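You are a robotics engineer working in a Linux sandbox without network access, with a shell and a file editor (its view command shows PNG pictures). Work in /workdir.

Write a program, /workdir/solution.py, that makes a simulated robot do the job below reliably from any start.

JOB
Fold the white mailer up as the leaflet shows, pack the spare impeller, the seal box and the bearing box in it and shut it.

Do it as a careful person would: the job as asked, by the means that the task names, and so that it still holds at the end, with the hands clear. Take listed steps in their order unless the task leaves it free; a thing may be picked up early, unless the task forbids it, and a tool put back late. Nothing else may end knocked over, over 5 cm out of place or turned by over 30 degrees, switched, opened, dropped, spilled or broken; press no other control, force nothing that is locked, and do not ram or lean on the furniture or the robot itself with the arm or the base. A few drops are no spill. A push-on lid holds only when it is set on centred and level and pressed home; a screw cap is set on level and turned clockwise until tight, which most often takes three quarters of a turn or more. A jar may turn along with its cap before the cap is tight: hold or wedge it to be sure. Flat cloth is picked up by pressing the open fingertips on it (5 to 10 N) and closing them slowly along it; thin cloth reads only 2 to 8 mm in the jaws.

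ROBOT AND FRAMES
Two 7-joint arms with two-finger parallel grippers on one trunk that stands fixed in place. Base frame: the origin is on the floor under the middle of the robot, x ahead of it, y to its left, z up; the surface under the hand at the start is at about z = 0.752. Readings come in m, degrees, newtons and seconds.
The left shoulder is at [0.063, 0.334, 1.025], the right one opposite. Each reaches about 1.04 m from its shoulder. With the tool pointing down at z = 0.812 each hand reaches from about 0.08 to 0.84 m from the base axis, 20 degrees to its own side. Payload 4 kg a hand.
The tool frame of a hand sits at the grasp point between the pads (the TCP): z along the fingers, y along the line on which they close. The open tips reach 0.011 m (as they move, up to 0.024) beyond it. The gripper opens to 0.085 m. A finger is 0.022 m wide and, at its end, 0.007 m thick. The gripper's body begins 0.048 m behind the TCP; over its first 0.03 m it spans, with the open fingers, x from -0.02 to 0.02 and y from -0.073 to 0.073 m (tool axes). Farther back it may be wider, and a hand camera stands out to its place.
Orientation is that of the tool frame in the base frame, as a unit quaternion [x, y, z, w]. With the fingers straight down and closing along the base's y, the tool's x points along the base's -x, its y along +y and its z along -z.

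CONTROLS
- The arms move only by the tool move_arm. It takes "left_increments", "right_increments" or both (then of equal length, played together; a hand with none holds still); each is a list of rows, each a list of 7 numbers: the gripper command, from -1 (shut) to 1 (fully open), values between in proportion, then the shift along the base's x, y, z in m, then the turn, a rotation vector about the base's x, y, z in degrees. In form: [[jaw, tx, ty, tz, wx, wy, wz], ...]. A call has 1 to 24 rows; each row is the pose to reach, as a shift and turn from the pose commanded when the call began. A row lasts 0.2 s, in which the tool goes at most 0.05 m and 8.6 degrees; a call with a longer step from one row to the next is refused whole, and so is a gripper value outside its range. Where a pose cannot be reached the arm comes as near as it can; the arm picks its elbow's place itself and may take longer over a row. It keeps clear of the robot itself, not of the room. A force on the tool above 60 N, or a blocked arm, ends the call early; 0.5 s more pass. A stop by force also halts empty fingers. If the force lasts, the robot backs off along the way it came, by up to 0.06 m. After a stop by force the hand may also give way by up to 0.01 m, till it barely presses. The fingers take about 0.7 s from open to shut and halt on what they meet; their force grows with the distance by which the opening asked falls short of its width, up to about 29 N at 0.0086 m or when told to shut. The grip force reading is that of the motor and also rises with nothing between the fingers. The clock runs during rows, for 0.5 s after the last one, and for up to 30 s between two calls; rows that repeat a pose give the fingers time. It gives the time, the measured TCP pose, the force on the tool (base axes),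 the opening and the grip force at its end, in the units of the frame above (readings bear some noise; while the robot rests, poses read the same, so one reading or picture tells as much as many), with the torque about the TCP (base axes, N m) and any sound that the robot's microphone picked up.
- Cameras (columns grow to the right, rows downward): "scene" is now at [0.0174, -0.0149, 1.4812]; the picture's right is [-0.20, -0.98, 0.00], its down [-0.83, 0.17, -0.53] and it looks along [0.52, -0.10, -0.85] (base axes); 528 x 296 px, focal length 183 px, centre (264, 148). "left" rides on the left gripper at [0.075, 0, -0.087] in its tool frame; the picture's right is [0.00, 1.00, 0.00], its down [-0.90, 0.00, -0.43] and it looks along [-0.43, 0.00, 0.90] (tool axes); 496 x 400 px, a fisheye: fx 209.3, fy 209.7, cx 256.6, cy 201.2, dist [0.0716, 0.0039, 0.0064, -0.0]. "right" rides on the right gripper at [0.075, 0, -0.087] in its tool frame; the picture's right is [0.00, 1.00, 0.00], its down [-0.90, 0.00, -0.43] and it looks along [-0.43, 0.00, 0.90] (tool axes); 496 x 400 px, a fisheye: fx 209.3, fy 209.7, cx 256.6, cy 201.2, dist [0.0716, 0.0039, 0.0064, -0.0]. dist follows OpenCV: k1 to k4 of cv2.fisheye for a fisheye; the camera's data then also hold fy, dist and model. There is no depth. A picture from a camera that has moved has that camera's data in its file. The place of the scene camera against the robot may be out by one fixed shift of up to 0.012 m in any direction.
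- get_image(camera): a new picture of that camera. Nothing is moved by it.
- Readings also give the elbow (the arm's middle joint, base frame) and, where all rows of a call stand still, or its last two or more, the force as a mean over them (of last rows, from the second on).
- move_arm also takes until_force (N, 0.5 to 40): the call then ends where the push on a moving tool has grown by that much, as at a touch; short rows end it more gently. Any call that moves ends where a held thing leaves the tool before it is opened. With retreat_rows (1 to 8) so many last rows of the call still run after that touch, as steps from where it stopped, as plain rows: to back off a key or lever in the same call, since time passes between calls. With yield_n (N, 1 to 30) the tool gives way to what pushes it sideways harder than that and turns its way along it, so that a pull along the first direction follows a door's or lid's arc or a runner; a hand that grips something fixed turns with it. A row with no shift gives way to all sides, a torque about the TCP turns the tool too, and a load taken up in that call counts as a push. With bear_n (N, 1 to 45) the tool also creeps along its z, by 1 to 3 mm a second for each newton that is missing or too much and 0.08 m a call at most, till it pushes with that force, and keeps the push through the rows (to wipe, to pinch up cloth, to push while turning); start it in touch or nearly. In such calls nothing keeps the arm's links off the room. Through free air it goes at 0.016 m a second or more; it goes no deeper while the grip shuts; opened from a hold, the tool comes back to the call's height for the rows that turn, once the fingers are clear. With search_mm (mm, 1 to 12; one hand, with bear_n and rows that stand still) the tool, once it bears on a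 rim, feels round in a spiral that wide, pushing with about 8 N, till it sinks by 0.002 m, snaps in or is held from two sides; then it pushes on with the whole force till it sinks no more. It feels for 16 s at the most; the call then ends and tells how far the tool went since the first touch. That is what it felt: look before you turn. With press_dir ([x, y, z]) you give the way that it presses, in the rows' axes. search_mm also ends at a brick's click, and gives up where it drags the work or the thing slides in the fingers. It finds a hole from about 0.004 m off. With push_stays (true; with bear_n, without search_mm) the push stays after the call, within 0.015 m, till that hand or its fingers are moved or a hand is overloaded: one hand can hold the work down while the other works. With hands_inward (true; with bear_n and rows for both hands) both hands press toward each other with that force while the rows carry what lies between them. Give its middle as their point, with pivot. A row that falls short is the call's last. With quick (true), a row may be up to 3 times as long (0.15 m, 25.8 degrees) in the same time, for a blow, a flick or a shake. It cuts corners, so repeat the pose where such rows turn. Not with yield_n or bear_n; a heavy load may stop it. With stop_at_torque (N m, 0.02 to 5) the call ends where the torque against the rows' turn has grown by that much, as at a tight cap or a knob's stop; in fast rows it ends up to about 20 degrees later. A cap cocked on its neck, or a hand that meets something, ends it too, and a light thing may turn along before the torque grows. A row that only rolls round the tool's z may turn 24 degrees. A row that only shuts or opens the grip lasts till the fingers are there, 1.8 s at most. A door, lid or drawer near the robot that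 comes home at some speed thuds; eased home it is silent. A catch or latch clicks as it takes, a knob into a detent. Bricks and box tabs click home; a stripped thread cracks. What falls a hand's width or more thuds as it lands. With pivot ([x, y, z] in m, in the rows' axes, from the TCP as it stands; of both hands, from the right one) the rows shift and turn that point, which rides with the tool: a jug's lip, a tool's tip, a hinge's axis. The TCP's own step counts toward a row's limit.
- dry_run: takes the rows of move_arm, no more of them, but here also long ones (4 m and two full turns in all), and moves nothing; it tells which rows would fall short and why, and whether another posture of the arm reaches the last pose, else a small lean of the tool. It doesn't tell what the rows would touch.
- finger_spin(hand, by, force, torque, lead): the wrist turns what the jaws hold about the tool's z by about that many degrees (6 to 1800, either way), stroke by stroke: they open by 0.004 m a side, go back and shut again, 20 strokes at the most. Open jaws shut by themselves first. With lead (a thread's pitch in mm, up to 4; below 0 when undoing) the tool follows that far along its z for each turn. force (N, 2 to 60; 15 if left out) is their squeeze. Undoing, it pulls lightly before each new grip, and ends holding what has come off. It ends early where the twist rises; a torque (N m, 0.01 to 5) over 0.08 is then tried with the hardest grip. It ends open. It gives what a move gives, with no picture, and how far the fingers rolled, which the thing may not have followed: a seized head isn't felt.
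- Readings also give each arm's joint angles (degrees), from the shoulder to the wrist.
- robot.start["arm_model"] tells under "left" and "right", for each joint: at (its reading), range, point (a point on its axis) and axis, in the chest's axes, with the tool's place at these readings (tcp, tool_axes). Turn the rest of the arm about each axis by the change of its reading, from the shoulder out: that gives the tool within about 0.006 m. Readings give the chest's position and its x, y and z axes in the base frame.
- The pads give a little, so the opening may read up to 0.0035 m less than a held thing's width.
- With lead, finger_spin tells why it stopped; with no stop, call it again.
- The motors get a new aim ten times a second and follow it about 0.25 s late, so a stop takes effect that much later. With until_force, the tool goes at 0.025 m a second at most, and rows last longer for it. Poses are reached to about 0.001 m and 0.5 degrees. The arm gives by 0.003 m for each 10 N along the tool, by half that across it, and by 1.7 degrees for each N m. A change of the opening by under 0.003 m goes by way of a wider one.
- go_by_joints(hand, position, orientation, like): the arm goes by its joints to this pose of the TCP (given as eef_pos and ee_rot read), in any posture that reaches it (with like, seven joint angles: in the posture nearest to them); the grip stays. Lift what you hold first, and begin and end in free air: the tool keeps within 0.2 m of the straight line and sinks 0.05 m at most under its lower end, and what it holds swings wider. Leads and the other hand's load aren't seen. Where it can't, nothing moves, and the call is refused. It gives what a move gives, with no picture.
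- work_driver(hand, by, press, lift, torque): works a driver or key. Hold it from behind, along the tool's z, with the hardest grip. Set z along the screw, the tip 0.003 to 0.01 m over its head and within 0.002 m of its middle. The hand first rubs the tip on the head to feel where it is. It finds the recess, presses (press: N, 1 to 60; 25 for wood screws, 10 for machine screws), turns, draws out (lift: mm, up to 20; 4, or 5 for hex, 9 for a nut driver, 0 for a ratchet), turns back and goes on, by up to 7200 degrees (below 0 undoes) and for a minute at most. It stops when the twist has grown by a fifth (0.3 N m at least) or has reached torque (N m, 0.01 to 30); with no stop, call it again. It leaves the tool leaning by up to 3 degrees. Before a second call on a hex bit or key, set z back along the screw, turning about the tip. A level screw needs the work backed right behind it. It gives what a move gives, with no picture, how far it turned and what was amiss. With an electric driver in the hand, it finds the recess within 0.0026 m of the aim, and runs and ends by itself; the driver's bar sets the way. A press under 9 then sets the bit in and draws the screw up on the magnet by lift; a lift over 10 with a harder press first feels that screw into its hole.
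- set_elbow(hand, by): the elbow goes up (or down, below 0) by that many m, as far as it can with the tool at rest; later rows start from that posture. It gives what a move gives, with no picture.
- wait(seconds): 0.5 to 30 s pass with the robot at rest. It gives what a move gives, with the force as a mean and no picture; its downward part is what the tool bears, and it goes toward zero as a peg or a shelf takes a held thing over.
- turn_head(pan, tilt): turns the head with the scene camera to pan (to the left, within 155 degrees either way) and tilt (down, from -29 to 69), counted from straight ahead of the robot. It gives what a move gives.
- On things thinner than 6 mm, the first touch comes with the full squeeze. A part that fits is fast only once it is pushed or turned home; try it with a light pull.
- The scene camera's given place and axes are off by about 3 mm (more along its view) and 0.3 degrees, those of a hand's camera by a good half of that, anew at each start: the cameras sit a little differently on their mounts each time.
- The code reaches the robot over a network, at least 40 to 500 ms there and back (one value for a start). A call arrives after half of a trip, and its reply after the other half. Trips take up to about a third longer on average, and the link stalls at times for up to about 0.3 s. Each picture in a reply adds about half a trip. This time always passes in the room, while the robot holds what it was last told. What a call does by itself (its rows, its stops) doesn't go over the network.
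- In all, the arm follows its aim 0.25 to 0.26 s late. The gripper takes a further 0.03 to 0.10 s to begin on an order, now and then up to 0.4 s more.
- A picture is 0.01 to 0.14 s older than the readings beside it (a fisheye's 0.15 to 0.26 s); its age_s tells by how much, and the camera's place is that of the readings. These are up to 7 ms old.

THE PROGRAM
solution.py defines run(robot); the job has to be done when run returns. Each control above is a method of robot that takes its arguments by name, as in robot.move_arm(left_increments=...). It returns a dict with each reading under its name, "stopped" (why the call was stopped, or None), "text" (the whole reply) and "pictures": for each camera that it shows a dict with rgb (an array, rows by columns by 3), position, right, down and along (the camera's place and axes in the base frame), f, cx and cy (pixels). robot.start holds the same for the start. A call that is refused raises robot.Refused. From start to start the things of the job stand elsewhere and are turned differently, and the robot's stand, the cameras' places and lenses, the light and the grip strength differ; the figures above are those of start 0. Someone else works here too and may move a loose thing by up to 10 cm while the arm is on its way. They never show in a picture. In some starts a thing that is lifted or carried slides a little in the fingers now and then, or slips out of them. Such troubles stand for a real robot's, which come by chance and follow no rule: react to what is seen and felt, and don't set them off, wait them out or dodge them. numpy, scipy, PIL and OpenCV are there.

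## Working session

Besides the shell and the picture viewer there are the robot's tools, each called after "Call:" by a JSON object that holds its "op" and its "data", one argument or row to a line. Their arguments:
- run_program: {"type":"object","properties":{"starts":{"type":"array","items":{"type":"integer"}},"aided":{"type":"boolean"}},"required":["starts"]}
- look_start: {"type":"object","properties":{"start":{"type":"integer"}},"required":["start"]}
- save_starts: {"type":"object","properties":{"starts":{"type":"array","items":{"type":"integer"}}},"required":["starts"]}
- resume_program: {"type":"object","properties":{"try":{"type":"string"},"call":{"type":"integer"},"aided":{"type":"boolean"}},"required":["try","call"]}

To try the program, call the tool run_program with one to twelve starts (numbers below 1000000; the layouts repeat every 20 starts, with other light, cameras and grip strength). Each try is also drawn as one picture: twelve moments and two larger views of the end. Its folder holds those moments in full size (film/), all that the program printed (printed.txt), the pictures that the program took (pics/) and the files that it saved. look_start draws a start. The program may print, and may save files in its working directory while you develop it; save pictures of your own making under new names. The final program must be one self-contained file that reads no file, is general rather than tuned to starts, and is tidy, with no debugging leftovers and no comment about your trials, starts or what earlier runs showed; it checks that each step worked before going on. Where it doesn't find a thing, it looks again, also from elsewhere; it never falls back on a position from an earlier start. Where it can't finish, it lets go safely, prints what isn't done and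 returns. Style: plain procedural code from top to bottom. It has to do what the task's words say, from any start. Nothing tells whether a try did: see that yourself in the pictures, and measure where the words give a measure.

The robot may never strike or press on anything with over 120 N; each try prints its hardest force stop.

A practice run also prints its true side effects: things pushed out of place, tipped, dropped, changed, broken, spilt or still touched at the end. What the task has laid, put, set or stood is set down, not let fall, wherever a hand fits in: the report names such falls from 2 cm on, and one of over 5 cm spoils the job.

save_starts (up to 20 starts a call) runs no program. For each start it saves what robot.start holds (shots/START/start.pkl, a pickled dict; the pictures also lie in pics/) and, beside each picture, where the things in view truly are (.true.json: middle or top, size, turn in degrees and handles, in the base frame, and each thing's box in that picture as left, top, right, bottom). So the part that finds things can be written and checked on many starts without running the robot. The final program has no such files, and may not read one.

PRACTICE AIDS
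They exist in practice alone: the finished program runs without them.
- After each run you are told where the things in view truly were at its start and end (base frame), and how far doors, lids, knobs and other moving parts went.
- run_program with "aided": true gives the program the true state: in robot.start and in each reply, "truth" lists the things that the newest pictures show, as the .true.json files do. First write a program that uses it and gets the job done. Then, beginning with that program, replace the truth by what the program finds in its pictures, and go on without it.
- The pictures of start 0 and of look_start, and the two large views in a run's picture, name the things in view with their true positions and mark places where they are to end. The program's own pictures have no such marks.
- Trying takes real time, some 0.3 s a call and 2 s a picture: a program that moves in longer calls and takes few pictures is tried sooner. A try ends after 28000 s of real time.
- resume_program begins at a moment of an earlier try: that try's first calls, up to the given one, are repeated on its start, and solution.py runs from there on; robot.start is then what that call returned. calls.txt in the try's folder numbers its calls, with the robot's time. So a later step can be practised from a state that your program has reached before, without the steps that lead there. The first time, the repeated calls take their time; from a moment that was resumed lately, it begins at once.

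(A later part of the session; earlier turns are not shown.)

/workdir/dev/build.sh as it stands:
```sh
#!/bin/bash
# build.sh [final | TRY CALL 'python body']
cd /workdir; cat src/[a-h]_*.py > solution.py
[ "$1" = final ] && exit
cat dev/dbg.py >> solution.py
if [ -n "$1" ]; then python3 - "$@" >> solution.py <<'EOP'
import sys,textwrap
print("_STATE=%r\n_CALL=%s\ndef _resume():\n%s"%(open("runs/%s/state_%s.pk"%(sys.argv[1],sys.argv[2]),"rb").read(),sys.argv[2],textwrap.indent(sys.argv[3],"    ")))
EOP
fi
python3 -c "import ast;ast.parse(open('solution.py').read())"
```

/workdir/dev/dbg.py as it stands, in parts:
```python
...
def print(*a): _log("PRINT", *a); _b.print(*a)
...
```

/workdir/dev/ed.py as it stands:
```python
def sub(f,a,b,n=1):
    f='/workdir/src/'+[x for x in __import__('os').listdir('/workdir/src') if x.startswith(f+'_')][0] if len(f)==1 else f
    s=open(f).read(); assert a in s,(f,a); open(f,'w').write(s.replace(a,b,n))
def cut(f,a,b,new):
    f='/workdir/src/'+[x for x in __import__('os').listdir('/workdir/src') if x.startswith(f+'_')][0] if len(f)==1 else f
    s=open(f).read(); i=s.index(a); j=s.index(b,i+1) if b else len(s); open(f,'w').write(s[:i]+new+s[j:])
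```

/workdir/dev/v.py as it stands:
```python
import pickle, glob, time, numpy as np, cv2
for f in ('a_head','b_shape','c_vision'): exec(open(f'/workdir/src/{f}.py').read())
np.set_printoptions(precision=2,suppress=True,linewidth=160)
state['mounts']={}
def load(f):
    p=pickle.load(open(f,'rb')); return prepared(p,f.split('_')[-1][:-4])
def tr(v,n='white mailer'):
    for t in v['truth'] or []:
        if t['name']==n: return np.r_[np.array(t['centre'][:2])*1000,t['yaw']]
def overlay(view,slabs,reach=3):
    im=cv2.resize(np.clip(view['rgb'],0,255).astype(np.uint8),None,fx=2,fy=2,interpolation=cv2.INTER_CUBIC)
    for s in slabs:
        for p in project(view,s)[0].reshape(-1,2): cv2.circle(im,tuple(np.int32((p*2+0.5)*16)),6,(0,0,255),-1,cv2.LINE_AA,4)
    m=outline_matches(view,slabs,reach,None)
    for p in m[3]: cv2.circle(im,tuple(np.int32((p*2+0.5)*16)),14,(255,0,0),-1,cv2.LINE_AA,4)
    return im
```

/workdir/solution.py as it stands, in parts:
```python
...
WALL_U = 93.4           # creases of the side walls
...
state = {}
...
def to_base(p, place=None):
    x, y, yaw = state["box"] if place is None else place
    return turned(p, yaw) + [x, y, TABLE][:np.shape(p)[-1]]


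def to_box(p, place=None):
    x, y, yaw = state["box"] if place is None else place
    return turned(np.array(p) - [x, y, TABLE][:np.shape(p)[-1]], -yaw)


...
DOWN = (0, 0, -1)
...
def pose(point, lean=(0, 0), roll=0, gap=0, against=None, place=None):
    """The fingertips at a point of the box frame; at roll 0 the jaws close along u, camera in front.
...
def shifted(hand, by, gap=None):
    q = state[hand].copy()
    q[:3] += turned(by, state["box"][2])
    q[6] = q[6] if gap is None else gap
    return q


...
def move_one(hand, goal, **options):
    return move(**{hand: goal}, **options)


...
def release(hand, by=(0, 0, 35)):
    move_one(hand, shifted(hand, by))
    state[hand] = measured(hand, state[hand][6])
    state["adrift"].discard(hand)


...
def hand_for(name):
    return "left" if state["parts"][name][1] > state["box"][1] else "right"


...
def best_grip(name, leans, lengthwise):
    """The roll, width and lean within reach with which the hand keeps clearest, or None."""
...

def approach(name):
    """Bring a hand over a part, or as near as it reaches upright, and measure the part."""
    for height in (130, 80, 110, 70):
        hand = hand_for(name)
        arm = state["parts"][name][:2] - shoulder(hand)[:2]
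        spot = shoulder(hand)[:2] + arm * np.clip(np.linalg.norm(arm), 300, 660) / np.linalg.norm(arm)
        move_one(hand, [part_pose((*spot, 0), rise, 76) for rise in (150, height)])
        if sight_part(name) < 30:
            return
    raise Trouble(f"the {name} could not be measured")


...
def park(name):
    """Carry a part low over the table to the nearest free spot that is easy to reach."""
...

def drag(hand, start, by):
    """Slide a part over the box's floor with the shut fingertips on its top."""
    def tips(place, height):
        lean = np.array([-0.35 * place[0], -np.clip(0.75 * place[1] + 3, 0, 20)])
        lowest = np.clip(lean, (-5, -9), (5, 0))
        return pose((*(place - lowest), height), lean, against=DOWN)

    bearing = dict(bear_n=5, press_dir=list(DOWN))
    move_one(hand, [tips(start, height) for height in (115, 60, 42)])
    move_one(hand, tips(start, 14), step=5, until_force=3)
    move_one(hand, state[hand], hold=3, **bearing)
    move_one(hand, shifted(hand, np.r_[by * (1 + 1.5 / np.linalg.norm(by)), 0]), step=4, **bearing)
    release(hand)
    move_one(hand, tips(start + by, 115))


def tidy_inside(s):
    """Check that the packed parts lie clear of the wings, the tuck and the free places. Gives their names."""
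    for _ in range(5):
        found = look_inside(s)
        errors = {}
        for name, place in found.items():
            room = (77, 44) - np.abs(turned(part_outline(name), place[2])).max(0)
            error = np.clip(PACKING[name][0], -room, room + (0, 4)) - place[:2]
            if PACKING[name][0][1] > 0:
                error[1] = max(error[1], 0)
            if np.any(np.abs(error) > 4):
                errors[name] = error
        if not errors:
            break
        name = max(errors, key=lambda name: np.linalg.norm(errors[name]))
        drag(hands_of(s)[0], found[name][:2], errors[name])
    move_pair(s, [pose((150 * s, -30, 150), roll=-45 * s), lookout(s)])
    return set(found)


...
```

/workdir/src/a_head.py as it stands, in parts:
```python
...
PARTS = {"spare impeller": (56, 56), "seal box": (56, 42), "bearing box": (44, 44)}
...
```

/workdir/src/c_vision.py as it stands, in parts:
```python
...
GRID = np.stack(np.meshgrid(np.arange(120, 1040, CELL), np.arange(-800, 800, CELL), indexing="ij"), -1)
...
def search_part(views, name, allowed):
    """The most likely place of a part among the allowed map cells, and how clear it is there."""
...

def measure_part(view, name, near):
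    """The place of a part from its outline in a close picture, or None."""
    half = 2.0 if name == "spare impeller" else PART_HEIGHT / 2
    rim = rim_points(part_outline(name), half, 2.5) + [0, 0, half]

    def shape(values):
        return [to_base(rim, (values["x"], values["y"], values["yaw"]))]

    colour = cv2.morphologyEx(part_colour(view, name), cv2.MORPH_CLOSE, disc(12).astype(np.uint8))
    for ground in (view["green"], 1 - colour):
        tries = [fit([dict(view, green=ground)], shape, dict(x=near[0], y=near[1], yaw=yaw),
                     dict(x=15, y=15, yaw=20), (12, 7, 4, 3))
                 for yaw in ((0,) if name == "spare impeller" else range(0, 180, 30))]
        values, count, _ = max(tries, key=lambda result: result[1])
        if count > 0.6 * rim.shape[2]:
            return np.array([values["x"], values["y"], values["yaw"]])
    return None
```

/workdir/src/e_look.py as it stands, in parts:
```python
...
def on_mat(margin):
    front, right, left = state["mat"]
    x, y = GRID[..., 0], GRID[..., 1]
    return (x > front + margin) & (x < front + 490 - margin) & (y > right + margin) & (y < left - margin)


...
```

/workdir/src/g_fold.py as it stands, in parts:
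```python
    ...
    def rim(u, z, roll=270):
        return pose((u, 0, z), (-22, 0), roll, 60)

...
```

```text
truly, parts that move: white mailer left wall top turns from 90 (shut) to 0 (open) degrees: 0 at the start, 0 to 93.1 on the way, 87.1 at the end; white mailer left outer wall turns from 90 (shut) to 0 (open) degrees: -0 at the start, -0.1 to 90.3 on the way, 89.6 at the end; white mailer left inner wall turns from 90 (shut) to 0 (open) degrees: 0 at the start, 0 to 110.9 on the way, 92.3 at the end; white mailer left front ear turns from 90 (shut) to 0 (open) degrees: -0 at the start, -27.1 to 157.1 on the way, 89.5 at the end; white mailer left back ear turns from 90 (shut) to 0 (open) degrees: 0 at the start, -27.2 to 152.9 on the way, 89.5 at the end; white mailer right front ear turns from 90 (shut) to 0 (open) degrees: -0 at the start, -27.1 to 153.3 on the way, 89.5 at the end; white mailer front wall turns from 90 (shut) to 0 (open) degrees: -0 at the start, -1 to 146.4 on the way, 89.3 at the end; white mailer right wall top turns from 90 (shut) to 0 (open) degrees: 0 at the start, 0 to 92.6 on the way, 86.6 at the end
the mailer is folded, packed and shut

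start 19: the program ran to its end; ended at 611 s after 348 calls; force stops 0; side effects: none; picture: runs/047_start19/film.png
truly, at the start (base frame, m): white mailer middle [0.544, 0.091, 0.753], turned -72.0 degrees; spare impeller middle [0.502, 0.395, 0.76], turned -73.0 degrees; white mailer inside top [0.548, 0.092, 0.755], turned -72.0 degrees; seal box middle [0.477, -0.303, 0.76], turned 53.0 degrees; bearing box middle [0.504, -0.16, 0.76], turned -177.0 degrees; white mailer right inner wall middle [0.608, -0.111, 0.753], turned to 0.0 degrees (shut 90.0, open 0.0); white mailer right wall top middle [0.596, -0.073, 0.753], turned to 0.0 degrees (shut 90.0, open 0.0); white mailer right front ear middle [0.495, -0.043, 0.753], turned to -0.0 degrees (shut 90.0, open 0.0); white mailer right outer wall middle [0.584, -0.034, 0.753], turned to -0.0 degrees (shut 90.0, open 0.0); white mailer right back ear middle [0.662, 0.01, 0.753], turned to 0.0 degrees (shut 90.0, open 0.0); white mailer left wall top middle [0.493, 0.255, 0.753], turned to 0.0 degrees (shut 90.0, open 0.0); white mailer front wall middle [0.46, 0.065, 0.753], turned to -0.0 degrees (shut 90.0, open 0.0); white mailer left inner wall middle [0.481, 0.293, 0.753], turned to 0.0 degrees (shut 90.0, open 0.0); white mailer left outer wall middle [0.505, 0.216, 0.753], turned to -0.0 degrees (shut 90.0, open 0.0); white mailer left front ear middle [0.427, 0.172, 0.753], turned to -0.0 degrees (shut 90.0, open 0.0); white mailer left back ear middle [0.594, 0.225, 0.753], turned to 0.0 degrees (shut 90.0, open 0.0)
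truly, at the end (base frame, m): white mailer left wall top middle [0.477, 0.091, 0.829], turned to 84.2 degrees (shut 90.0, open 0.0); white mailer right wall top middle [0.478, -0.09, 0.829], turned to 82.2 degrees (shut 90.0, open 0.0); white mailer left outer wall middle [0.477, 0.094, 0.791], turned to 89.7 degrees (shut 90.0, open 0.0); white mailer right outer wall middle [0.478, -0.093, 0.791], turned to 89.7 degrees (shut 90.0, open 0.0); white mailer right lid wing middle [0.481, -0.082, 0.799], turned to 89.3 degrees (shut 90.0, open 0.0); white mailer left inner wall middle [0.477, 0.087, 0.793], turned to 95.2 degrees (shut 90.0, open 0.0); white mailer right inner wall middle [0.478, -0.086, 0.793], turned to 97.2 degrees (shut 90.0, open 0.0); white mailer lid middle [0.478, 0.0, 0.826], turned to 91.6 degrees (shut 90.0, open 0.0); white mailer back wall middle [0.528, 0.001, 0.791], turned to 91.0 degrees (shut 90.0, open 0.0); white mailer tuck flap middle [0.428, 0.0, 0.79], turned to 88.0 degrees (shut 90.0, open 0.0); white mailer front wall middle [0.425, 0.0, 0.791], turned to 89.3 degrees (shut 90.0, open 0.0)
truly, parts that move: white mailer right inner wall turns from 90 (shut) to 0 (open) degrees: 0 at the start, 0 to 106.4 on the way, 97.2 at the end; white mailer right wall top turns from 90 (shut) to 0 (open) degrees: 0 at the start, 0 to 91.2 on the way, 82.2 at the end; white mailer right front ear turns from 90 (shut) to 0 (open) degrees: -0 at the start, -27.9 to 157.2 on the way, 89.5 at the end; white mailer right outer wall turns from 90 (shut) to 0 (open) degrees: -0 at the start, -0 to 90.3 on the way, 89.7 at the end; white mailer right back ear turns from 90 (shut) to 0 (open) degrees: 0 at the start, -25.8 to 154.1 on the way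, 89.5 at the end; white mailer left wall top turns from 90 (shut) to 0 (open) degrees: 0 at the start, 0 to 90.9 on the way, 84.2 at the end; white mailer front wall turns from 90 (shut) to 0 (open) degrees: -0 at the start, -0.4 to 147.2 on the way, 89.3 at the end; white mailer left inner wall turns from 90 (shut) to 0 (open) degrees: 0 at the start, 0 to 103.1 on the way, 95.2 at the end
the mailer is folded, packed and shut

start 2: the program ran to its end; ended at 638 s after 339 calls; force stops 0; side effects: none; picture: runs/047_start2/film.png
truly, at the start (base frame, m): white mailer middle [0.362, -0.067, 0.753], turned -66.0 degrees; spare impeller middle [0.325, 0.27, 0.76], turned 41.0 degrees; white mailer inside top [0.366, -0.066, 0.755], turned -66.0 degrees; seal box middle [0.332, -0.424, 0.76], turned 99.0 degrees; bearing box middle [0.429, -0.382, 0.76], turned 76.0 degrees; white mailer left back ear middle [0.397, 0.071, 0.753], turned to 0.0 degrees (shut 90.0, open 0.0); white mailer back wall middle [0.444, -0.031, 0.753], turned to -0.0 degrees (shut 90.0, open 0.0); white mailer left outer wall middle [0.309, 0.052, 0.753], turned to -0.0 degrees (shut 90.0, open 0.0); white mailer left wall top middle [0.293, 0.09, 0.753], turned to 0.0 degrees (shut 90.0, open 0.0); white mailer left front ear middle [0.237, 0.0, 0.753], turned to -0.0 degrees (shut 90.0, open 0.0); white mailer front wall middle [0.281, -0.103, 0.753], turned to -0.0 degrees (shut 90.0, open 0.0); white mailer left lid wing middle [0.478, 0.104, 0.753], turned to 0.0 degrees (shut 90.0, open 0.0); white mailer lid middle [0.524, 0.004, 0.753], turned to -0.0 degrees (shut 90.0, open 0.0); white mailer left inner wall middle [0.276, 0.126, 0.753], turned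 to 0.0 degrees (shut 90.0, open 0.0); white mailer right back ear middle [0.488, -0.135, 0.753], turned to 0.0 degrees (shut 90.0, open 0.0); white mailer right outer wall middle [0.415, -0.187, 0.753], turned to -0.0 degrees (shut 90.0, open 0.0)
truly, at the end (base frame, m): white mailer middle [0.39, 0.003, 0.753], turned -89.0 degrees; white mailer left wall top middle [0.389, 0.093, 0.829], turned to 86.0 degrees (shut 90.0, open 0.0); white mailer right wall top middle [0.392, -0.087, 0.829], turned to 86.5 degrees (shut 90.0, open 0.0); white mailer left outer wall middle [0.389, 0.097, 0.791], turned to 89.6 degrees (shut 90.0, open 0.0); white mailer right outer wall middle [0.392, -0.09, 0.791], turned to 89.6 degrees (shut 90.0, open 0.0); white mailer right lid wing middle [0.394, -0.079, 0.799], turned to 89.7 degrees (shut 90.0, open 0.0); white mailer left inner wall middle [0.389, 0.09, 0.792], turned to 93.4 degrees (shut 90.0, open 0.0); white mailer right inner wall middle [0.392, -0.083, 0.792], turned to 92.9 degrees (shut 90.0, open 0.0); white mailer lid middle [0.391, 0.003, 0.826], turned to 91.6 degrees (shut 90.0, open 0.0); white mailer back wall middle [0.441, 0.004, 0.791], turned to 91.0 degrees (shut 90.0, open 0.0); white mailer tuck flap middle [0.341, 0.003, 0.79], turned to 88.0 degrees (shut 90.0, open 0.0); white mailer front wall middle [0.338, 0.003, 0.791], turned to 89.3 degrees (shut 90.0, open 0.0); leaflet middle [0.809, -0.066, 0.885], turned -92.0 degrees
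truly, parts that move: white mailer left back ear turns from 90 (shut) to 0 (open) degrees: 0 at the start, -27.8 to 157.4 on the way, 89.5 at the end; white mailer back wall turns from 90 (shut) to 0 (open) degrees: -0 at the start, -0 to 148.3 on the way, 91 at the end; white mailer left outer wall turns from 90 (shut) to 0 (open) degrees: -0 at the start, -0.1 to 90.4 on the way, 89.6 at the end; white mailer left wall top turns from 90 (shut) to 0 (open) degrees: 0 at the start, 0 to 96.6 on the way, 86 at the end; white mailer left front ear turns from 90 (shut) to 0 (open) degrees: -0 at the start, -27.8 to 157.1 on the way, 89.5 at the end; white mailer front wall turns from 90 (shut) to 0 (open) degrees: -0 at the start, -0 to 146.6 on the way, 89.3 at the end; white mailer left lid wing turns from 90 (shut) to 0 (open) degrees: 0 at the start, 0 to 159.8 on the way, 90.3 at the end; white mailer lid turns from 90 (shut) to 0 (open) degrees: -0 at the start, -28.7 to 91.6 on the way, 91.6 at the end
the mailer is folded, packed and shut

start 6: the program ran to its end; ended at 745 s after 397 calls; force stops 0; side effects: none; picture: runs/047_start6/film.png
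truly, at the start (base frame, m): white mailer middle [0.564, -0.017, 0.753], turned 110.0 degrees; spare impeller middle [0.407, 0.263, 0.76], turned -16.0 degrees; white mailer inside top [0.56, -0.019, 0.755], turned 110.0 degrees; seal box middle [0.532, -0.24, 0.76], turned -73.0 degrees; bearing box middle [0.368, -0.459, 0.76], turned -179.0 degrees; white mailer right back ear middle [0.443, 0.058, 0.753], turned to 0.0 degrees (shut 90.0, open 0.0); white mailer right wall top middle [0.504, 0.144, 0.753], turned to 0.0 degrees (shut 90.0, open 0.0); white mailer right outer wall middle [0.518, 0.106, 0.753], turned to -0.0 degrees (shut 90.0, open 0.0); white mailer right inner wall middle [0.49, 0.181, 0.753], turned to 0.0 degrees (shut 90.0, open 0.0); white mailer right lid wing middle [0.361, 0.025, 0.753], turned to 0.0 degrees (shut 90.0, open 0.0); white mailer right front ear middle [0.607, 0.119, 0.753], turned to -0.0 degrees (shut 90.0, open 0.0); white mailer back wall middle [0.48, -0.048, 0.753], turned to -0.0 degrees (shut 90.0, open 0.0); white mailer left lid wing middle [0.437, -0.181, 0.753], turned to 0.0 degrees (shut 90.0, open 0.0); white mailer left inner wall middle [0.637, -0.216, 0.753], turned to 0.0 degrees (shut 90.0, open 0.0); white mailer left back ear middle [0.521, -0.153, 0.753], turned to 0.0 degrees (shut 90.0, open 0.0); white mailer left wall top middle [0.623, -0.178, 0.753], turned to 0.0 degrees (shut 90.0, open 0.0)
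truly, at the end (base frame, m): white mailer left wall top middle [0.454, 0.091, 0.829], turned to 87.2 degrees (shut 90.0, open 0.0); white mailer right wall top middle [0.446, -0.089, 0.829], turned to 88.1 degrees (shut 90.0, open 0.0); white mailer left outer wall middle [0.454, 0.095, 0.791], turned to 89.6 degrees (shut 90.0, open 0.0); white mailer right outer wall middle [0.446, -0.092, 0.791], turned to 89.6 degrees (shut 90.0, open 0.0); white mailer right lid wing middle [0.449, -0.081, 0.799], turned to 89.2 degrees (shut 90.0, open 0.0); white mailer left inner wall middle [0.454, 0.088, 0.792], turned to 92.3 degrees (shut 90.0, open 0.0); white mailer right inner wall middle [0.446, -0.085, 0.792], turned to 91.3 degrees (shut 90.0, open 0.0); white mailer lid middle [0.45, 0.001, 0.826], turned to 91.6 degrees (shut 90.0, open 0.0); white mailer back wall middle [0.501, -0.001, 0.791], turned to 91.0 degrees (shut 90.0, open 0.0); white mailer tuck flap middle [0.401, 0.003, 0.79], turned to 88.0 degrees (shut 90.0, open 0.0); white mailer front wall middle [0.398, 0.004, 0.791], turned to 89.3 degrees (shut 90.0, open 0.0); leaflet middle [0.858, -0.047, 0.885], turned -88.0 degrees
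truly, parts that move: white mailer right back ear turns from 90 (shut) to 0 (open) degrees: 0 at the start, -25.9 to 157.2 on the way, 89.5 at the end; white mailer right wall top turns from 90 (shut) to 0 (open) degrees: 0 at the start, 0 to 91.4 on the way, 88.1 at the end; white mailer right outer wall turns from 90 (shut) to 0 (open) degrees: -0 at the start, -0 to 90.3 on the way, 89.6 at the end; white mailer right inner wall turns from 90 (shut) to 0 (open) degrees: 0 at the start, 0 to 110.9 on the way, 91.3 at the end; white mailer right lid wing turns from 90 (shut) to 0 (open) degrees: 0 at the start, 0 to 157.1 on the way, 89.2 at the end; white mailer right front ear turns from 90 (shut) to 0 (open) degrees: -0 at the start, -27.9 to 153.8 on the way, 89.5 at the end; white mailer back wall turns from 90 (shut) to 0 (open) degrees: -0 at the start, -0 to 147.1 on the way, 91 at the end; white mailer left lid wing turns from 90 (shut) to 0 (open) degrees: 0 at the start, 0 to 161 on the way, 90.8 at the end
looking again, because the bearing box is not in the fingers
the mailer is folded, packed and shut
```

```bash
cd /workdir; sed -n "/== pack('bearing box',)/,/== fold_wing/p" runs/047_start0/log.txt | grep -v "get_image\|look\|FIT" | sed 's/STOP stopped in row/STOP/; s/; the commanded.*//' | cut -c1-150 | head -90
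```

```text
== pack('bearing box',) @258 bw=85 fw=90 lbe=89 lfe=90 liw=93 low=90 lwt=87 rbe=89 riw=95 row=90 rwt=84 rfe=90 rlw=1 llw=1 lid=1 tf=1
#259 532s approach:758  R(456,-63,129)F(1,0,1)g76.6
   PART bearing box moved 6 err(-0.8,-1.6,-0.4)
#261 536s pick:767  R(460,-60,59)F(-1,0,-1)g76.6 | bea=(458,-58,8)y156
   PART bearing box moved 3 err(-2.8,49.0,3.2)
#263 538s pick:777  R(462,-59,30)F(1,0,0)g60.6
#264 540s pick:778  R(462,-59,5)F(0,-1,0)g60.6
#265 542s pick:781  R(462,-59,4)F(-0,0,0)g32.5
#266 544s pick:782  R(462,-60,13)F(-0,-0,0)g32.5
== withdraw() @266 bw=85 fw=90 lbe=89 lfe=90 liw=93 low=90 lwt=87 rbe=89 riw=95 row=90 rwt=84 rfe=90 rlw=1 llw=1 lid=1 tf=1
#267 545s withdraw:1274 wait
#268 551s withdraw:1288  R(239,70,270)F(-1,0,-0)
#269 553s withdraw:1288  L(-239,70,270)F(0,-0,0)
#277 566s tidy_inside:894  L(-239,69,180)F(-1,-1,0)
== pack('bearing box',) @283 bw=85 fw=90 lbe=89 lfe=90 liw=93 low=90 lwt=87 rbe=89 riw=95 row=90 rwt=84 rfe=90 rlw=1 llw=1 lid=1 tf=1
#284 576s approach:758  R(506,-59,129)F(-0,-0,-0)g75.9
   PART bearing box moved 6 err(0.2,-1.0,-0.5)
#286 580s pick:767  R(511,-54,59)F(0,-0,0)g75.9
   PART bearing box moved 0 err(0.2,-0.6,0.3)
#288 582s pick:777  R(511,-55,30)F(-1,-0,1)g60.1
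#289 584s pick:778  R(511,-53,5)F(-0,0,-1)g60.1
#290 587s pick:781  R(511,-53,5)F(-0,0,1)g43.8 | bea=(508,-52,8)y153
#291 588s pick:782  R(511,-53,15)F(0,-1,0)g43.8 | bea=(509,-52,18)y153
#292 589s pick:784  R(511,-53,26)F(-0,0,-1)g43.8 | bea=(509,-52,29)y153
#293 593s pack:918  R(224,26,26)F(0,-0,0)g43.4 | bea=(227,24,8)y-90
#294 594s pack:920  R(217,26,37)F(0,0,-0)g32.1 STOP 2 (right hand): the held thing left the tool
== withdraw() @294 bw=85 fw=90 lbe=89 lfe=90 liw=93 low=90 lwt=87 rbe=89 riw=95 row=90 rwt=84 rfe=90 rlw=1 llw=1 lid=1 tf=1
#295 596s withdraw:1274 wait
#296 599s withdraw:1288  R(241,70,270)F(1,-1,0)
#297 601s withdraw:1288  L(-242,71,270)F(0,-0,0)
#305 614s tidy_inside:894  L(-241,70,181)F(1,0,-0)
== pack('bearing box',) @311 bw=85 fw=90 lbe=89 lfe=90 liw=93 low=90 lwt=87 rbe=89 riw=95 row=90 rwt=84 rfe=90 rlw=1 llw=1 lid=1 tf=1
#312 623s approach:758  R(230,22,130)F(-1,-1,-2)g76.6
   PART bearing box moved 4 err(0.2,-1.1,0.6)
#314 625s pick:767  R(228,26,58)F(0,0,-0)g76.6
   PART bearing box moved 0 err(0.3,-1.0,0.5)
#316 627s pick:777  R(228,25,29)F(0,-0,0)g60.4
#317 629s pick:778  R(228,26,5)F(0,1,-0)g60.4
#318 632s pick:781  R(228,26,6)F(1,-1,0)g44.0 | bea=(228,24,8)y-90
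#319 633s pick:782  R(228,26,15)F(0,0,-2)g44.0 | bea=(228,25,17)y-90
#320 634s pick:784  R(229,26,26)F(0,-0,-1)g44.0 | bea=(229,25,28)y-90
#321 636s pack:918  R(225,27,25)F(-1,-0,-0)g33.5 | bea=(243,26,8)y-90
== withdraw() @321 bw=85 fw=90 lbe=89 lfe=90 liw=93 low=90 lwt=87 rbe=89 riw=95 row=90 rwt=84 rfe=90 rlw=1 llw=1 lid=1 tf=1
#322 637s withdraw:1274 wait
#323 638s withdraw:1288  R(224,27,25)F(0,0,-0)g31.8 STOP 1 (right hand): the held thing left the tool
#324 642s withdraw:1288  R(240,67,269)F(-0,0,0)
#325 644s withdraw:1288  L(-239,70,270)F(-0,-0,0)
#333 656s tidy_inside:894  L(-242,70,179)F(-1,0,-0)
== pack('bearing box',) @339 bw=85 fw=90 lbe=89 lfe=90 liw=93 low=90 lwt=87 rbe=89 riw=95 row=90 rwt=84 rfe=90 rlw=1 llw=1 lid=1 tf=1
#340 665s approach:758  R(247,27,130)F(-1,1,0)g75.7
   PART bearing box moved 2 err(-0.4,-1.4,0.2)
#342 667s pick:767  R(245,28,59)F(0,0,0)g76.2
   PART bearing box moved 0 err(-0.6,-1.1,0.6)
#344 669s pick:777  R(244,29,30)F(0,1,-1)g59.6
#345 671s pick:778  R(244,28,6)F(-0,0,0)g60.0
#346 673s pick:781  R(244,28,6)F(-0,0,-0)g44.1 | bea=(244,26,8)y-90
#347 674s pick:782  R(244,27,15)F(0,-0,0)g44.1 | bea=(244,26,17)y-90
#348 676s pick:784  R(243,27,25)F(-1,0,-1)g44.1 | bea=(243,25,27)y-90
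#349 678s pack:918  R(225,27,25)F(-0,-1,1)g44.1 | bea=(224,25,27)y-90
#350 682s pack:920  R(19,27,32)F(-1,-0,-0)g44.1 | bea=(19,25,34)y-90
#351 684s set_down:796  R(19,27,9)F(-0,0,3)g44.1 | bea=(19,24,11)y-90
#352 686s set_down:798  R(19,26,9)F(0,0,-1)g52.2 | imp=(-50,18,11)y-60
#353 687s pack:923  R(19,27,34)F(0,1,0)g52.2
#354 691s pack:931  R(238,70,180)F(0,1,-0)
#362 705s tidy_inside:894  L(-240,70,180)F(0,1,0)
== fold_wing(1,) @367 bw=85 fw=90 lbe=89 lfe=90 liw=93 low=90 lwt=87 rbe=89 riw=95 row=90 rwt=84 rfe=90 rlw=1 llw=1 lid=1 tf=1
```

```bash
cd /workdir && sed -n "/== pack('bearing box',)/,/== fold_wing/p" runs/047_start6/log.txt | grep -v "get_image\|look\|FIT" | sed 's/STOP stopped in row/STOP/; s/; the commanded.*//' | cut -c1-150 | head -24; for d in runs/047_*; do echo "$d $(for k in imp sea bea; do grep -o "$k=([^ ]*" $d/log.txt | tail -1; done | tr '\n' ' ') drags $(grep -c '== drag' $d/log.txt) clicks $(grep -c 'heard: click' $d/log.txt) thuds $(grep -c 'thud' $d/log.txt)"; done
```

```text
== pack('bearing box',) @292 bw=84 lbe=89 liw=92 llw=1 lwt=87 rbe=89 rfe=90 riw=91 rlw=1 row=90 rwt=89 low=90 tf=1 fw=90 lfe=90
#293 552s approach:758  R(468,-67,129)F(-0,-0,-0)g76.4
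   PART bearing box moved 8 err(0.7,1.0,0.0)
#295 555s pick:767  R(466,-62,58)F(-0,0,-0)g76.4 | bea=(465,-58,8)y-86
   PART bearing box moved 0 err(-15.2,6.0,0.7)
#297 557s pick:777  R(465,-62,29)F(-0,0,-1)g60.3 | bea=(489,19,8)y-85
#298 558s pick:778  R(465,-61,5)F(-1,1,-0)g60.3
#299 560s pick:781  R(465,-61,4)F(0,-1,2)g32.5
#300 561s pick:782  R(465,-61,12)F(0,-0,1)g32.5
== withdraw() @300 bw=84 lbe=89 liw=92 llw=1 lwt=87 rbe=89 rfe=90 riw=91 rlw=1 row=90 rwt=89 low=90 tf=1 fw=90 lfe=90
#301 562s withdraw:1274 wait
#302 567s withdraw:1288  R(240,70,271)F(-0,1,0)
#303 570s withdraw:1288  L(-240,69,269)F(-1,-1,-0)
#311 581s tidy_inside:894  L(-240,70,178)F(1,0,0)
== pack('bearing box',) @317 bw=84 lbe=89 liw=92 llw=1 lwt=87 rbe=89 rfe=90 riw=91 rlw=1 row=90 rwt=89 low=90 tf=1 fw=90 lfe=90
#318 588s approach:758  R(494,21,131)F(-1,0,0)g76.2
   PART bearing box moved 5 err(1.0,0.5,0.3)
#320 590s pick:767  R(489,24,60)F(-0,0,-0)g76.2
   PART bearing box moved 1 err(1.1,1.1,0.4)
#322 591s pick:777  R(488,24,30)F(-0,-0,0)g60.1
#323 592s pick:778  R(488,24,5)F(1,0,0)g60.1
#324 595s pick:781  R(488,24,5)F(1,1,1)g43.9 | bea=(487,22,8)y-85
#325 596s pick:782  R(489,24,15)F(-1,1,-0)g43.9 | bea=(489,21,17)y-85
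#326 597s pick:784  R(489,24,25)F(-1,1,-1)g43.9 | bea=(488,21,27)y-85
runs/047_start0 imp=(-49,19,11)y-61 sea=(49,-20,11)y178 bea=(19,26,11)y-91  drags 0 clicks 2 thuds 0
runs/047_start11 imp=(-49,21,11)y175 sea=(49,-17,11)y-2 bea=(20,28,11)y179  drags 0 clicks 2 thuds 0
runs/047_start15 imp=(-48,21,11)y37 sea=(50,-23,11)y179 bea=(20,27,11)y89  drags 0 clicks 2 thuds 0
runs/047_start16 imp=(-47,21,11)y-53 sea=(48,-21,11)y-2 bea=(20,27,11)y89  drags 0 clicks 2 thuds 0
runs/047_start18 imp=(-48,21,11)y-137 sea=(51,-22,11)y-1 bea=(19,25,11)y179  drags 0 clicks 2 thuds 0
runs/047_start19 imp=(-48,21,11)y-17 sea=(49,-24,11)y179 bea=(19,29,11)y-91  drags 0 clicks 2 thuds 0
runs/047_start2 imp=(-49,20,11)y95 sea=(51,-24,11)y179 bea=(20,26,11)y-90  drags 0 clicks 2 thuds 0
runs/047_start3 imp=(-48,22,11)y-153 sea=(49,-22,11)y-2 bea=(20,28,11)y-90  drags 0 clicks 2 thuds 0
runs/047_start5 imp=(-47,22,11)y-34 sea=(48,-17,11)y-2 bea=(20,28,11)y-90  drags 0 clicks 2 thuds 0
runs/047_start6 imp=(-47,22,11)y42 sea=(49,-23,11)y178 bea=(20,23,11)y-90  drags 0 clicks 2 thuds 0
runs/047_start7 imp=(-49,20,11)y-124 sea=(50,-22,11)y178 bea=(18,25,11)y179  drags 0 clicks 2 thuds 0
runs/047_start9 imp=(-47,21,11)y60 sea=(50,-23,11)y-2 bea=(21,24,11)y-91  drags 0 clicks 2 thuds 0
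```

```bash
cd /workdir && cat > dev/slides.py <<'E'
import re,sys,glob
for d in sorted(glob.glob('runs/%s_*'%sys.argv[1])):
    out=[];name=None
    for l in open(d+'/log.txt'):
        m=re.match(r"== (pack|park)\('(\w+) (\w+)",l)
        if m: name='imp' if m[3]=='impeller' else m[2][:3]; kind=m[1]; out.append('|'+kind[2]+':'+name); continue
        if l.startswith('== ') : name=None
        if name and re.search(r' (pick|pack|park|set_down):',l):
            h=re.search(r' [LR]\((-?\d+),(-?\d+),(-?\d+)\)F\S*g([\d.]+)',l); p=re.search(name+r'=\((-?\d+),(-?\d+),(-?\d+)\)(y-?\d+)(t\d+)?',l)
            if h and p and 40<float(h[4])<58 and int(p[3])>12 and ' pick' not in l:
                out.append('%d,%d,%d%s'%(*[int(p[k])-int(h[k]) for k in (1,2,3)],p[5] or ''))
    print(d[5:],' '.join(out))
E
python3 dev/slides.py 047; python3 dev/slides.py 044
```

```text
047_start0 |r:imp 1,0,8 |c:imp 0,-4,3 -1,-3,3 |c:sea 0,0,7 0,0,6 |c:bea |c:bea |c:bea |c:bea -1,-2,2 0,-2,2
047_start11 |r:sea 0,0,7 |r:imp 0,0,4 |r:bea 2,3,7 |c:imp 0,-2,4 1,-2,4 |c:sea 0,2,7 0,2,8 |c:bea 1,1,4 0,1,3
047_start15 |r:imp 0,-1,6 |r:bea 0,0,7 |c:imp 0,-3,4 1,-4,5 |c:sea 0,-2,8 -1,-2,7 |c:bea -1,0,4 0,1,-2t2
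047_start16 |r:imp 0,-1,6 |c:imp 0,-2,4 0,-3,4 |c:sea 0,0,7 1,0,7 |c:bea 1,-1,3 0,-1,4
047_start18 |r:bea 0,0,7 |r:imp 0,0,7 |c:imp -1,-4,5 0,-3,4 |c:sea 0,1,7 0,0,6 |c:bea 1,-2,3 1,-3,3
047_start19 |r:sea 2,1,7 |r:bea 0,2,8 |c:imp 1,-2,3 1,-1,3 |c:sea 1,2,7 0,3,7 |c:bea 1,1,3 0,1,3
047_start2 |r:imp 0,-1,7 |c:imp 0,-4,4 0,-3,4 |c:sea 1,0,7 0,-1,7 |c:bea 0,-2,2 0,-1,2
047_start3 |r:sea 0,0,8 |r:bea |r:bea 1,0,7 |c:imp 0,-2,4 0,-3,4 |c:sea 0,-1,7 0,-1,7 |c:bea 0,2,3 0,2,2
047_start5 |r:imp 0,-1,8 |c:imp 0,-1,4 0,-1,4 |c:sea |c:sea 1,3,7 0,2,7 |c:bea 0,-1,3 0,0,4
047_start6 |r:imp 0,0,6 |r:sea -1,1,6 |c:imp 1,0,3 0,-1,3 |c:sea -1,-1,7 0,-2,8 |c:bea |c:bea 0,-3,2 0,-3,3
047_start7 |r:bea 0,0,8 |c:imp 0,-4,4 0,-2,4 |c:sea 1,0,8 -1,0,8 |c:bea 1,-2,4 0,-2,3
047_start9 |r:bea 0,0,8 |c:imp 0,-3,4 0,-3,5 |c:sea 1,-2,6 0,-1,7 |c:bea 1,-2,3 0,-2,3
044_start1 |r:imp 0,0,4 |r:sea |r:sea -1,-1,6 |r:bea -1,-1,7 |c:imp 1,-3,3 1,-3,3 |c:sea 0,-1,3t1 0,-1,2t1 |c:bea -1,-3,4 0,-3,3 0,-3,3
044_start10 |r:sea 2,1,6 |c:imp 0,-1,3 0,-2,3 |c:sea 0,0,7 1,1,7 |c:bea -1,-1,3 -1,0,3
044_start13 |r:bea 1,0,6 |c:imp 0,-1,3 1,-1,3 |c:sea 0,0,6 0,-1,6 |c:bea 0,0,4 0,-1,3
044_start4 |r:bea 1,0,7 |r:sea 0,-1,7 |c:imp 0,-3,4 0,-2,4 |c:sea 0,-1,7 0,0,6 |c:bea -1,-1,3 -1,-2,3
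```

```bash
cd /workdir && python3 - <<'E'
exec(open('dev/ed.py').read())
cut('f','def drag(','def tidy_inside','''def drag(hand, start, by):
    """Slide a part in or beside the box with the lowest corner of the shut fingertips on its top."""
    def tips(place, height):
        u, v = place
        lean = np.array([-0.35 * u if abs(u) < WALL_U else 35 * np.sign(u), -np.clip(0.75 * v + 3, 0, 20)])
        return pose((*(place - np.clip(lean, (-5, -9), (5, 0))), height), lean, against=DOWN)

    bearing = dict(bear_n=5, press_dir=list(DOWN))
    move_one(hand, [tips(start, height) for height in (115, 60, 45)])
    move_one(hand, tips(start, 12), step=5, until_force=3)
    move_one(hand, state[hand], hold=3, **bearing)
    move_one(hand, shifted(hand, np.r_[by * (1 + 1.5 / np.linalg.norm(by)), 0]), step=5, **bearing)
    release(hand)
    move_one(hand, tips(start + by, 115))


''')
sub('f','''    approach(name)
    if best_grip(name, (lean,), True) is None:
        park(name)
''','''    approach(name)
    beside = to_box(state["parts"][name][:2])
    if abs(beside[0]) < 190 and best_grip(name, (lean,), True) is None:
        away = np.array([215 * np.sign(beside[0]) - beside[0], -np.clip(beside[1], 0, 40)])
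        drag(hand_for(name), beside, away)
        state["parts"][name][:2] = to_base(beside + away)
        approach(name)
    if best_grip(name, (lean,), True) is None:
        park(name)
''')
E
grep -n "== pack\|== fold_wing" runs/047_start7/log.txt | cut -c1-50
dev/build.sh 047_start7 $(grep "== pack('spare" runs/047_start7/log.txt | sed 's/.*@\([0-9]*\).*/\1/') 'for name, offs, du in (("spare impeller", (0, 14, -22), 140), ("seal box", (0, 25, -14), 100), ("bearing box", (0, 12, -25), 50)):
    (end, v), u, lean = PACKING[name]
    approach(name)
    if best_grip(name, (lean,), True) is None:
        park(name); approach(name)
    roll, width, lean = best_grip(name, (lean,), True)
    hand = hand_for(name); s = 1 if hand == "right" else -1
    for off in offs:
        move_one(hand, [part_pose((*state["parts"][name][:2], roll), rise, 76, lean) for rise in (55,)])
        sight_part(name)
        at = (*(state["parts"][name][:2] + turned((0, off), roll - 90)), roll)
        move_one(hand, [part_pose(at, rise, width + 16, lean) for rise in (45, 26)])
        move_one(hand, part_pose(at, 1.5, width + 16, lean), step=5, until_force=8)
        if not (name == "spare impeller" and off): move_one(hand, [part_pose(at, 1.5, width, lean, squeeze) for squeeze in (-6, 2, 12)], hold=3)
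        see(hand)
        move_one(hand, part_pose(at, 2, width + 16, lean), hold=3)
    hand, height = pick(name, roll, width, lean)
    held = lambda u, rise, sq=12: part_pose((*to_base((u, v)), state["box"][2] + 90), height + rise, width, lean, sq)
    move_one(hand, [held(260 * s, 20), held(225 * s, 20), held(185 * s, 92), held(du * s, 92)])
    move_one(hand, held(du * s, 92, -16), hold=4)
    state["carried"] = None
    withdraw()
    state["parts"].pop(name, None)
    look()
    state["packed"] |= attempt(tidy_inside, -1)
    if name not in state["packed"]:
        find_parts([name]); pack(name); look(); state["parts"].pop(name, None)
        state["packed"] |= attempt(tidy_inside, -1)
print(state["packed"], look_inside(-1))
'; grep -n "_CALL=" solution.py
```

```text
226:== pack('spare impeller',) @203 fw=90 lbe=89 l
258:== pack('seal box',) @231 fw=90 lbe=89 lfe=90 
290:== pack('bearing box',) @259 fw=90 lbe=89 lfe=
323:== fold_wing(1,) @287 fw=90 lbe=89 lfe=90 liw=
337:== fold_wing(-1,) @299 fw=90 lbe=89 lfe=90 liw
1504:_CALL=203
```

Call:
{"op": "resume_program", "data": {
  "try": "047_start7",
  "call": 203,
  "aided": true
}}

```text
start 7: the program ran to its end; ended at 711 s after 232 calls; force stops 0; side effects: none; picture: runs/048_start7/film.png
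truly, at the start (base frame, m): white mailer middle [0.448, 0.058, 0.753], turned -119.0 degrees; spare impeller middle [0.394, 0.364, 0.76], turned -167.0 degrees; white mailer inside top [0.451, 0.057, 0.755], turned -119.0 degrees; seal box middle [0.401, -0.405, 0.76], turned -67.0 degrees; bearing box middle [0.473, -0.311, 0.76], turned 95.0 degrees; white mailer right lid wing middle [0.548, -0.122, 0.753], turned to 0.0 degrees (shut 90.0, open 0.0); white mailer right back ear middle [0.47, -0.083, 0.753], turned to 0.0 degrees (shut 90.0, open 0.0); white mailer right inner wall middle [0.345, -0.127, 0.753], turned to 0.0 degrees (shut 90.0, open 0.0); white mailer left front ear middle [0.426, 0.2, 0.753], turned to -0.0 degrees (shut 90.0, open 0.0); white mailer right wall top middle [0.365, -0.092, 0.753], turned to 0.0 degrees (shut 90.0, open 0.0); white mailer left outer wall middle [0.511, 0.173, 0.753], turned to -0.0 degrees (shut 90.0, open 0.0); white mailer front wall middle [0.37, 0.101, 0.753], turned to -0.0 degrees (shut 90.0, open 0.0); white mailer left wall top middle [0.531, 0.209, 0.753], turned to 0.0 degrees (shut 90.0, open 0.0); white mailer right outer wall middle [0.384, -0.056, 0.753], turned to -0.0 degrees (shut 90.0, open 0.0); white mailer left inner wall middle [0.55, 0.244, 0.753], turned to 0.0 degrees (shut 90.0, open 0.0); white mailer left back ear middle [0.579, 0.115, 0.753], turned to 0.0 degrees (shut 90.0, open 0.0)
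truly, at the end (base frame, m): white mailer middle [0.446, 0.003, 0.753], turned -96.0 degrees; spare impeller middle [0.473, 0.047, 0.763], turned -145.0 degrees; white mailer inside top [0.45, 0.003, 0.755], turned -96.0 degrees; seal box middle [0.422, -0.044, 0.763], turned -97.0 degrees; bearing box middle [0.471, -0.021, 0.763], turned 84.0 degrees; white mailer left wall top middle [0.455, 0.093, 0.829], turned to 86.8 degrees (shut 90.0, open 0.0); white mailer left lid wing middle [0.522, 0.106, 0.877], turned to -1.3 degrees (shut 90.0, open 0.0); white mailer left inner wall middle [0.455, 0.089, 0.792], turned to 92.6 degrees (shut 90.0, open 0.0); white mailer left front ear middle [0.427, 0.096, 0.789], turned to 89.5 degrees (shut 90.0, open 0.0); white mailer left outer wall middle [0.456, 0.096, 0.791], turned to 89.6 degrees (shut 90.0, open 0.0); white mailer lid middle [0.511, -0.003, 0.878], turned to -0.7 degrees (shut 90.0, open 0.0); white mailer left back ear middle [0.488, 0.09, 0.792], turned to 89.4 degrees (shut 90.0, open 0.0); white mailer front wall middle [0.395, 0.008, 0.791], turned to 90.1 degrees (shut 90.0, open 0.0); white mailer tuck flap middle [0.52, -0.004, 0.961], turned to 1.0 degrees (shut 90.0, open 0.0); white mailer back wall middle [0.501, -0.002, 0.791], turned to 84.1 degrees (shut 90.0, open 0.0); white mailer right lid wing middle [0.5, -0.112, 0.877], turned to -1.2 degrees (shut 90.0, open 0.0)
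truly, parts that move: white mailer right lid wing turns from 90 (shut) to 0 (open) degrees: 0 at the start, -1.2 to 8.4 on the way, -1.2 at the end; white mailer right back ear turns from 90 (shut) to 0 (open) degrees: 0 at the start, -26.9 to 154.7 on the way, 89.4 at the end; white mailer right inner wall turns from 90 (shut) to 0 (open) degrees: 0 at the start, 0 to 109.9 on the way, 93.1 at the end; white mailer left front ear turns from 90 (shut) to 0 (open) degrees: -0 at the start, -30.6 to 154.7 on the way, 89.5 at the end; white mailer right wall top turns from 90 (shut) to 0 (open) degrees: 0 at the start, 0 to 92.9 on the way, 86.3 at the end; white mailer left outer wall turns from 90 (shut) to 0 (open) degrees: -0 at the start, -0.1 to 90.3 on the way, 89.6 at the end; white mailer front wall turns from 90 (shut) to 0 (open) degrees: -0 at the start, -0.1 to 147.9 on the way, 90.1 at the end; white mailer left wall top turns from 90 (shut) to 0 (open) degrees: 0 at the start, 0 to 93.2 on the way, 86.8 at the end
{'seal box', 'bearing box', 'spare impeller'} {'spare impeller': array([-46.76174333,  23.13124321,  96.16092481]), 'seal box': array([ 49.77200848, -18.836936  , 179.0937367 ]), 'bearing box': array([21.13317111, 28.2880883 , 90.50374589])}
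```

```bash
cd /workdir && grep "==\|PRINT\|CRASH\|imp=\|sea=\|bea=\|TEXT" runs/048_start7/log.txt | sed 's/STOP stopped in row/STOP/; s/; the commanded.*//; s/\(@[0-9]*\).*/\1/' | cut -c1-140 | grep -v "pick:\|approach\|set_down" | head -70
```

```text
#210 391s _resume:1519  L(-359,-74,5)F(-0,-0,0)g55.9 | imp=(-356,-76,9)y-73
#211 0s _resume:1520 get_image | imp=(-356,-76,10)y-73
#212 392s _resume:1521  L(-359,-75,6)F(-1,-0,0)g72.7 | imp=(-356,-76,8)y-73
#232 415s _resume:1524  L(-143,19,97)F(0,0,-1)g56.3 | fw=90 lbe=89 imp=(-143,18,101)y-122
#233 418s _resume:1525  L(-142,18,101)F(0,0,-0)g72.9 | imp=(-142,18,8)y-120 TEXT ['heard: thud']
== withdraw() @233
== pack('spare impeller',) @250
#261 461s pack:924  L(-223,20,25)F(0,-0,-1)g55.2 | imp=(-223,19,28)y41t27
#262 464s pack:924  L(-224,20,24)F(-0,0,-1)g55.2 | imp=(-224,18,26)y-49
#263 467s pack:926  L(-12,19,32)F(0,1,-1)g55.2 | imp=(-12,18,35)y-49
#269 476s pack:934  L(30,19,9)F(-1,0,2) | imp=(-13,18,11)y-49
#270 478s pack:935  L(-9,20,8)F(-0,0,0) | imp=(-48,22,11)y-52
#287 503s _resume:1519  R(410,-1,2)F(1,0,-1)g56.2 | sea=(410,-2,9)y29
#289 504s _resume:1521  R(410,-2,1)F(0,-0,-1)g72.1 | sea=(410,-1,8)y29
#294 510s _resume:1519  R(422,-23,2)F(-1,-1,0)g55.9 | sea=(410,-1,10)y29
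#296 512s _resume:1521  R(423,-23,3)F(-0,0,0)g71.6 | sea=(411,-1,8)y29
#301 518s _resume:1519  R(403,11,2)F(0,0,0)g56.2 | sea=(410,-1,9)y29
#303 520s _resume:1521  R(404,11,2)F(0,1,0)g71.5 | sea=(410,-1,8)y29
#311 535s _resume:1524  R(100,-21,94)F(-1,0,-1)g56.3 | sea=(100,-20,101)y-179
#312 537s _resume:1525  R(98,-21,98)F(0,1,0)g72.0 | sea=(157,-22,8)y-3t180
== withdraw() @312
== pack('seal box',) @329
== drag @331
== park('seal box',) @341
#351 590s park:817  R(247,193,23)F(0,-0,-0)g42.0 | lid=-1 rlw=-1 sea=(247,193,28)y-3t180
#364 608s pack:924  R(226,-22,20)F(1,-1,-1)g56.1 | sea=(226,-20,27)y0t180
#365 610s pack:926  R(14,-21,28)F(-0,-0,1)g56.1 | sea=(14,-19,35)y0t180
#372 621s pack:935  R(9,-21,5)F(0,-0,0) | sea=(50,-20,11)y-1t180
#389 645s _resume:1519  R(328,110,6)F(0,0,3)g44.1 | bea=(328,108,8)y-169
#413 676s _resume:1524  R(47,28,98)F(-0,-0,-0)g43.8 | bea=(47,28,100)y-180
#414 677s _resume:1525  R(47,27,101)F(-1,0,1)g59.7 | bea=(47,28,11)y-180 TEXT ['heard: thud']
== withdraw() @414
== drag @424
#428 700s drag:873  L(26,37,24)F(4,-0,4) | bea=(22,27,11)y180
#429 700s drag:874  L(21,37,55)F(0,0,0) | bea=(22,26,11)y180
PRINT {'seal box', 'bearing box', 'spare impeller'} {'spare impeller': array([-46.76174333,  23.13124321,  96.16092481]), 'seal box': array(
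== END bw=84 llw=-1 lwt=87 lid=-1 rbe=89 rfe=90 riw=93 rlw=-1 row=90 rwt=86 tf=1 lfe=90 low=90 liw=93 fw=90 lbe=89
```

```bash
cd /workdir && cat > /tmp/h.py <<'E'
exec(open('/workdir/dev/v.py').read())
for f in 'd_motion','e_look': exec(open(f'/workdir/src/{f}.py').read())
from PIL import Image
src=open('/workdir/src/c_vision.py').read(); i=src.index('def measure_part'); exec(src[i:].replace("if count > 0.6 * rim.shape[2]","print('   share',round(count/rim.shape[2],2),end=' ')\n        if count > 0.2 * rim.shape[2]"))
ims=[]
fs=sorted(glob.glob('runs/048_start7/*resume*'))
for f,name in zip(fs,[n for n in PARTS for _ in range(3)]):
    v=load(f); state.update(v['state']); t=tr(v,name)
    score, near = search_part([v], name, on_mat(0) & (np.linalg.norm(GRID - t[:2], axis=-1) < 150))
    ex=measure_part(v,name,near)
    print(name, round(score,2), near-t[:2], None if ex is None else ex[:2]-t[:2])
    ims.append(cv2.resize(pickle.load(open(f,'rb'))['rgb'][100:400,100:400],None,fx=1,fy=1))
Image.fromarray(np.vstack([np.hstack(ims[k:k+3]) for k in (0,3,6)])).save('/tmp/a.png')
E
python3 /tmp/h.py
```

```text
   share 0.53 spare impeller 0.91 [-6. -3.] [2.83 2.02]
   share 0.53 spare impeller 0.87 [-6. -3.] [1.61 1.05]
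   share 0.56 spare impeller 0.86 [-6. -7.] [2.35 1.06]
   share 0.63 seal box 0.55 [7. 4.] [-0.49 -1.07]
   share 0.42 seal box 0.51 [ 6. -4.] [ 0.23 -2.27]
   share 0.74 seal box 0.6 [10.  0.] [-0.99 -0.66]
   share 0.58 bearing box 0.81 [-8. -1.] [-0.63  0.4 ]
   share 0.65 bearing box 0.74 [-8. -1.] [-1.46 -0.08]
   share 0.86 bearing box 0.89 [-12.  -1.] [-1.14 -0.39]
```

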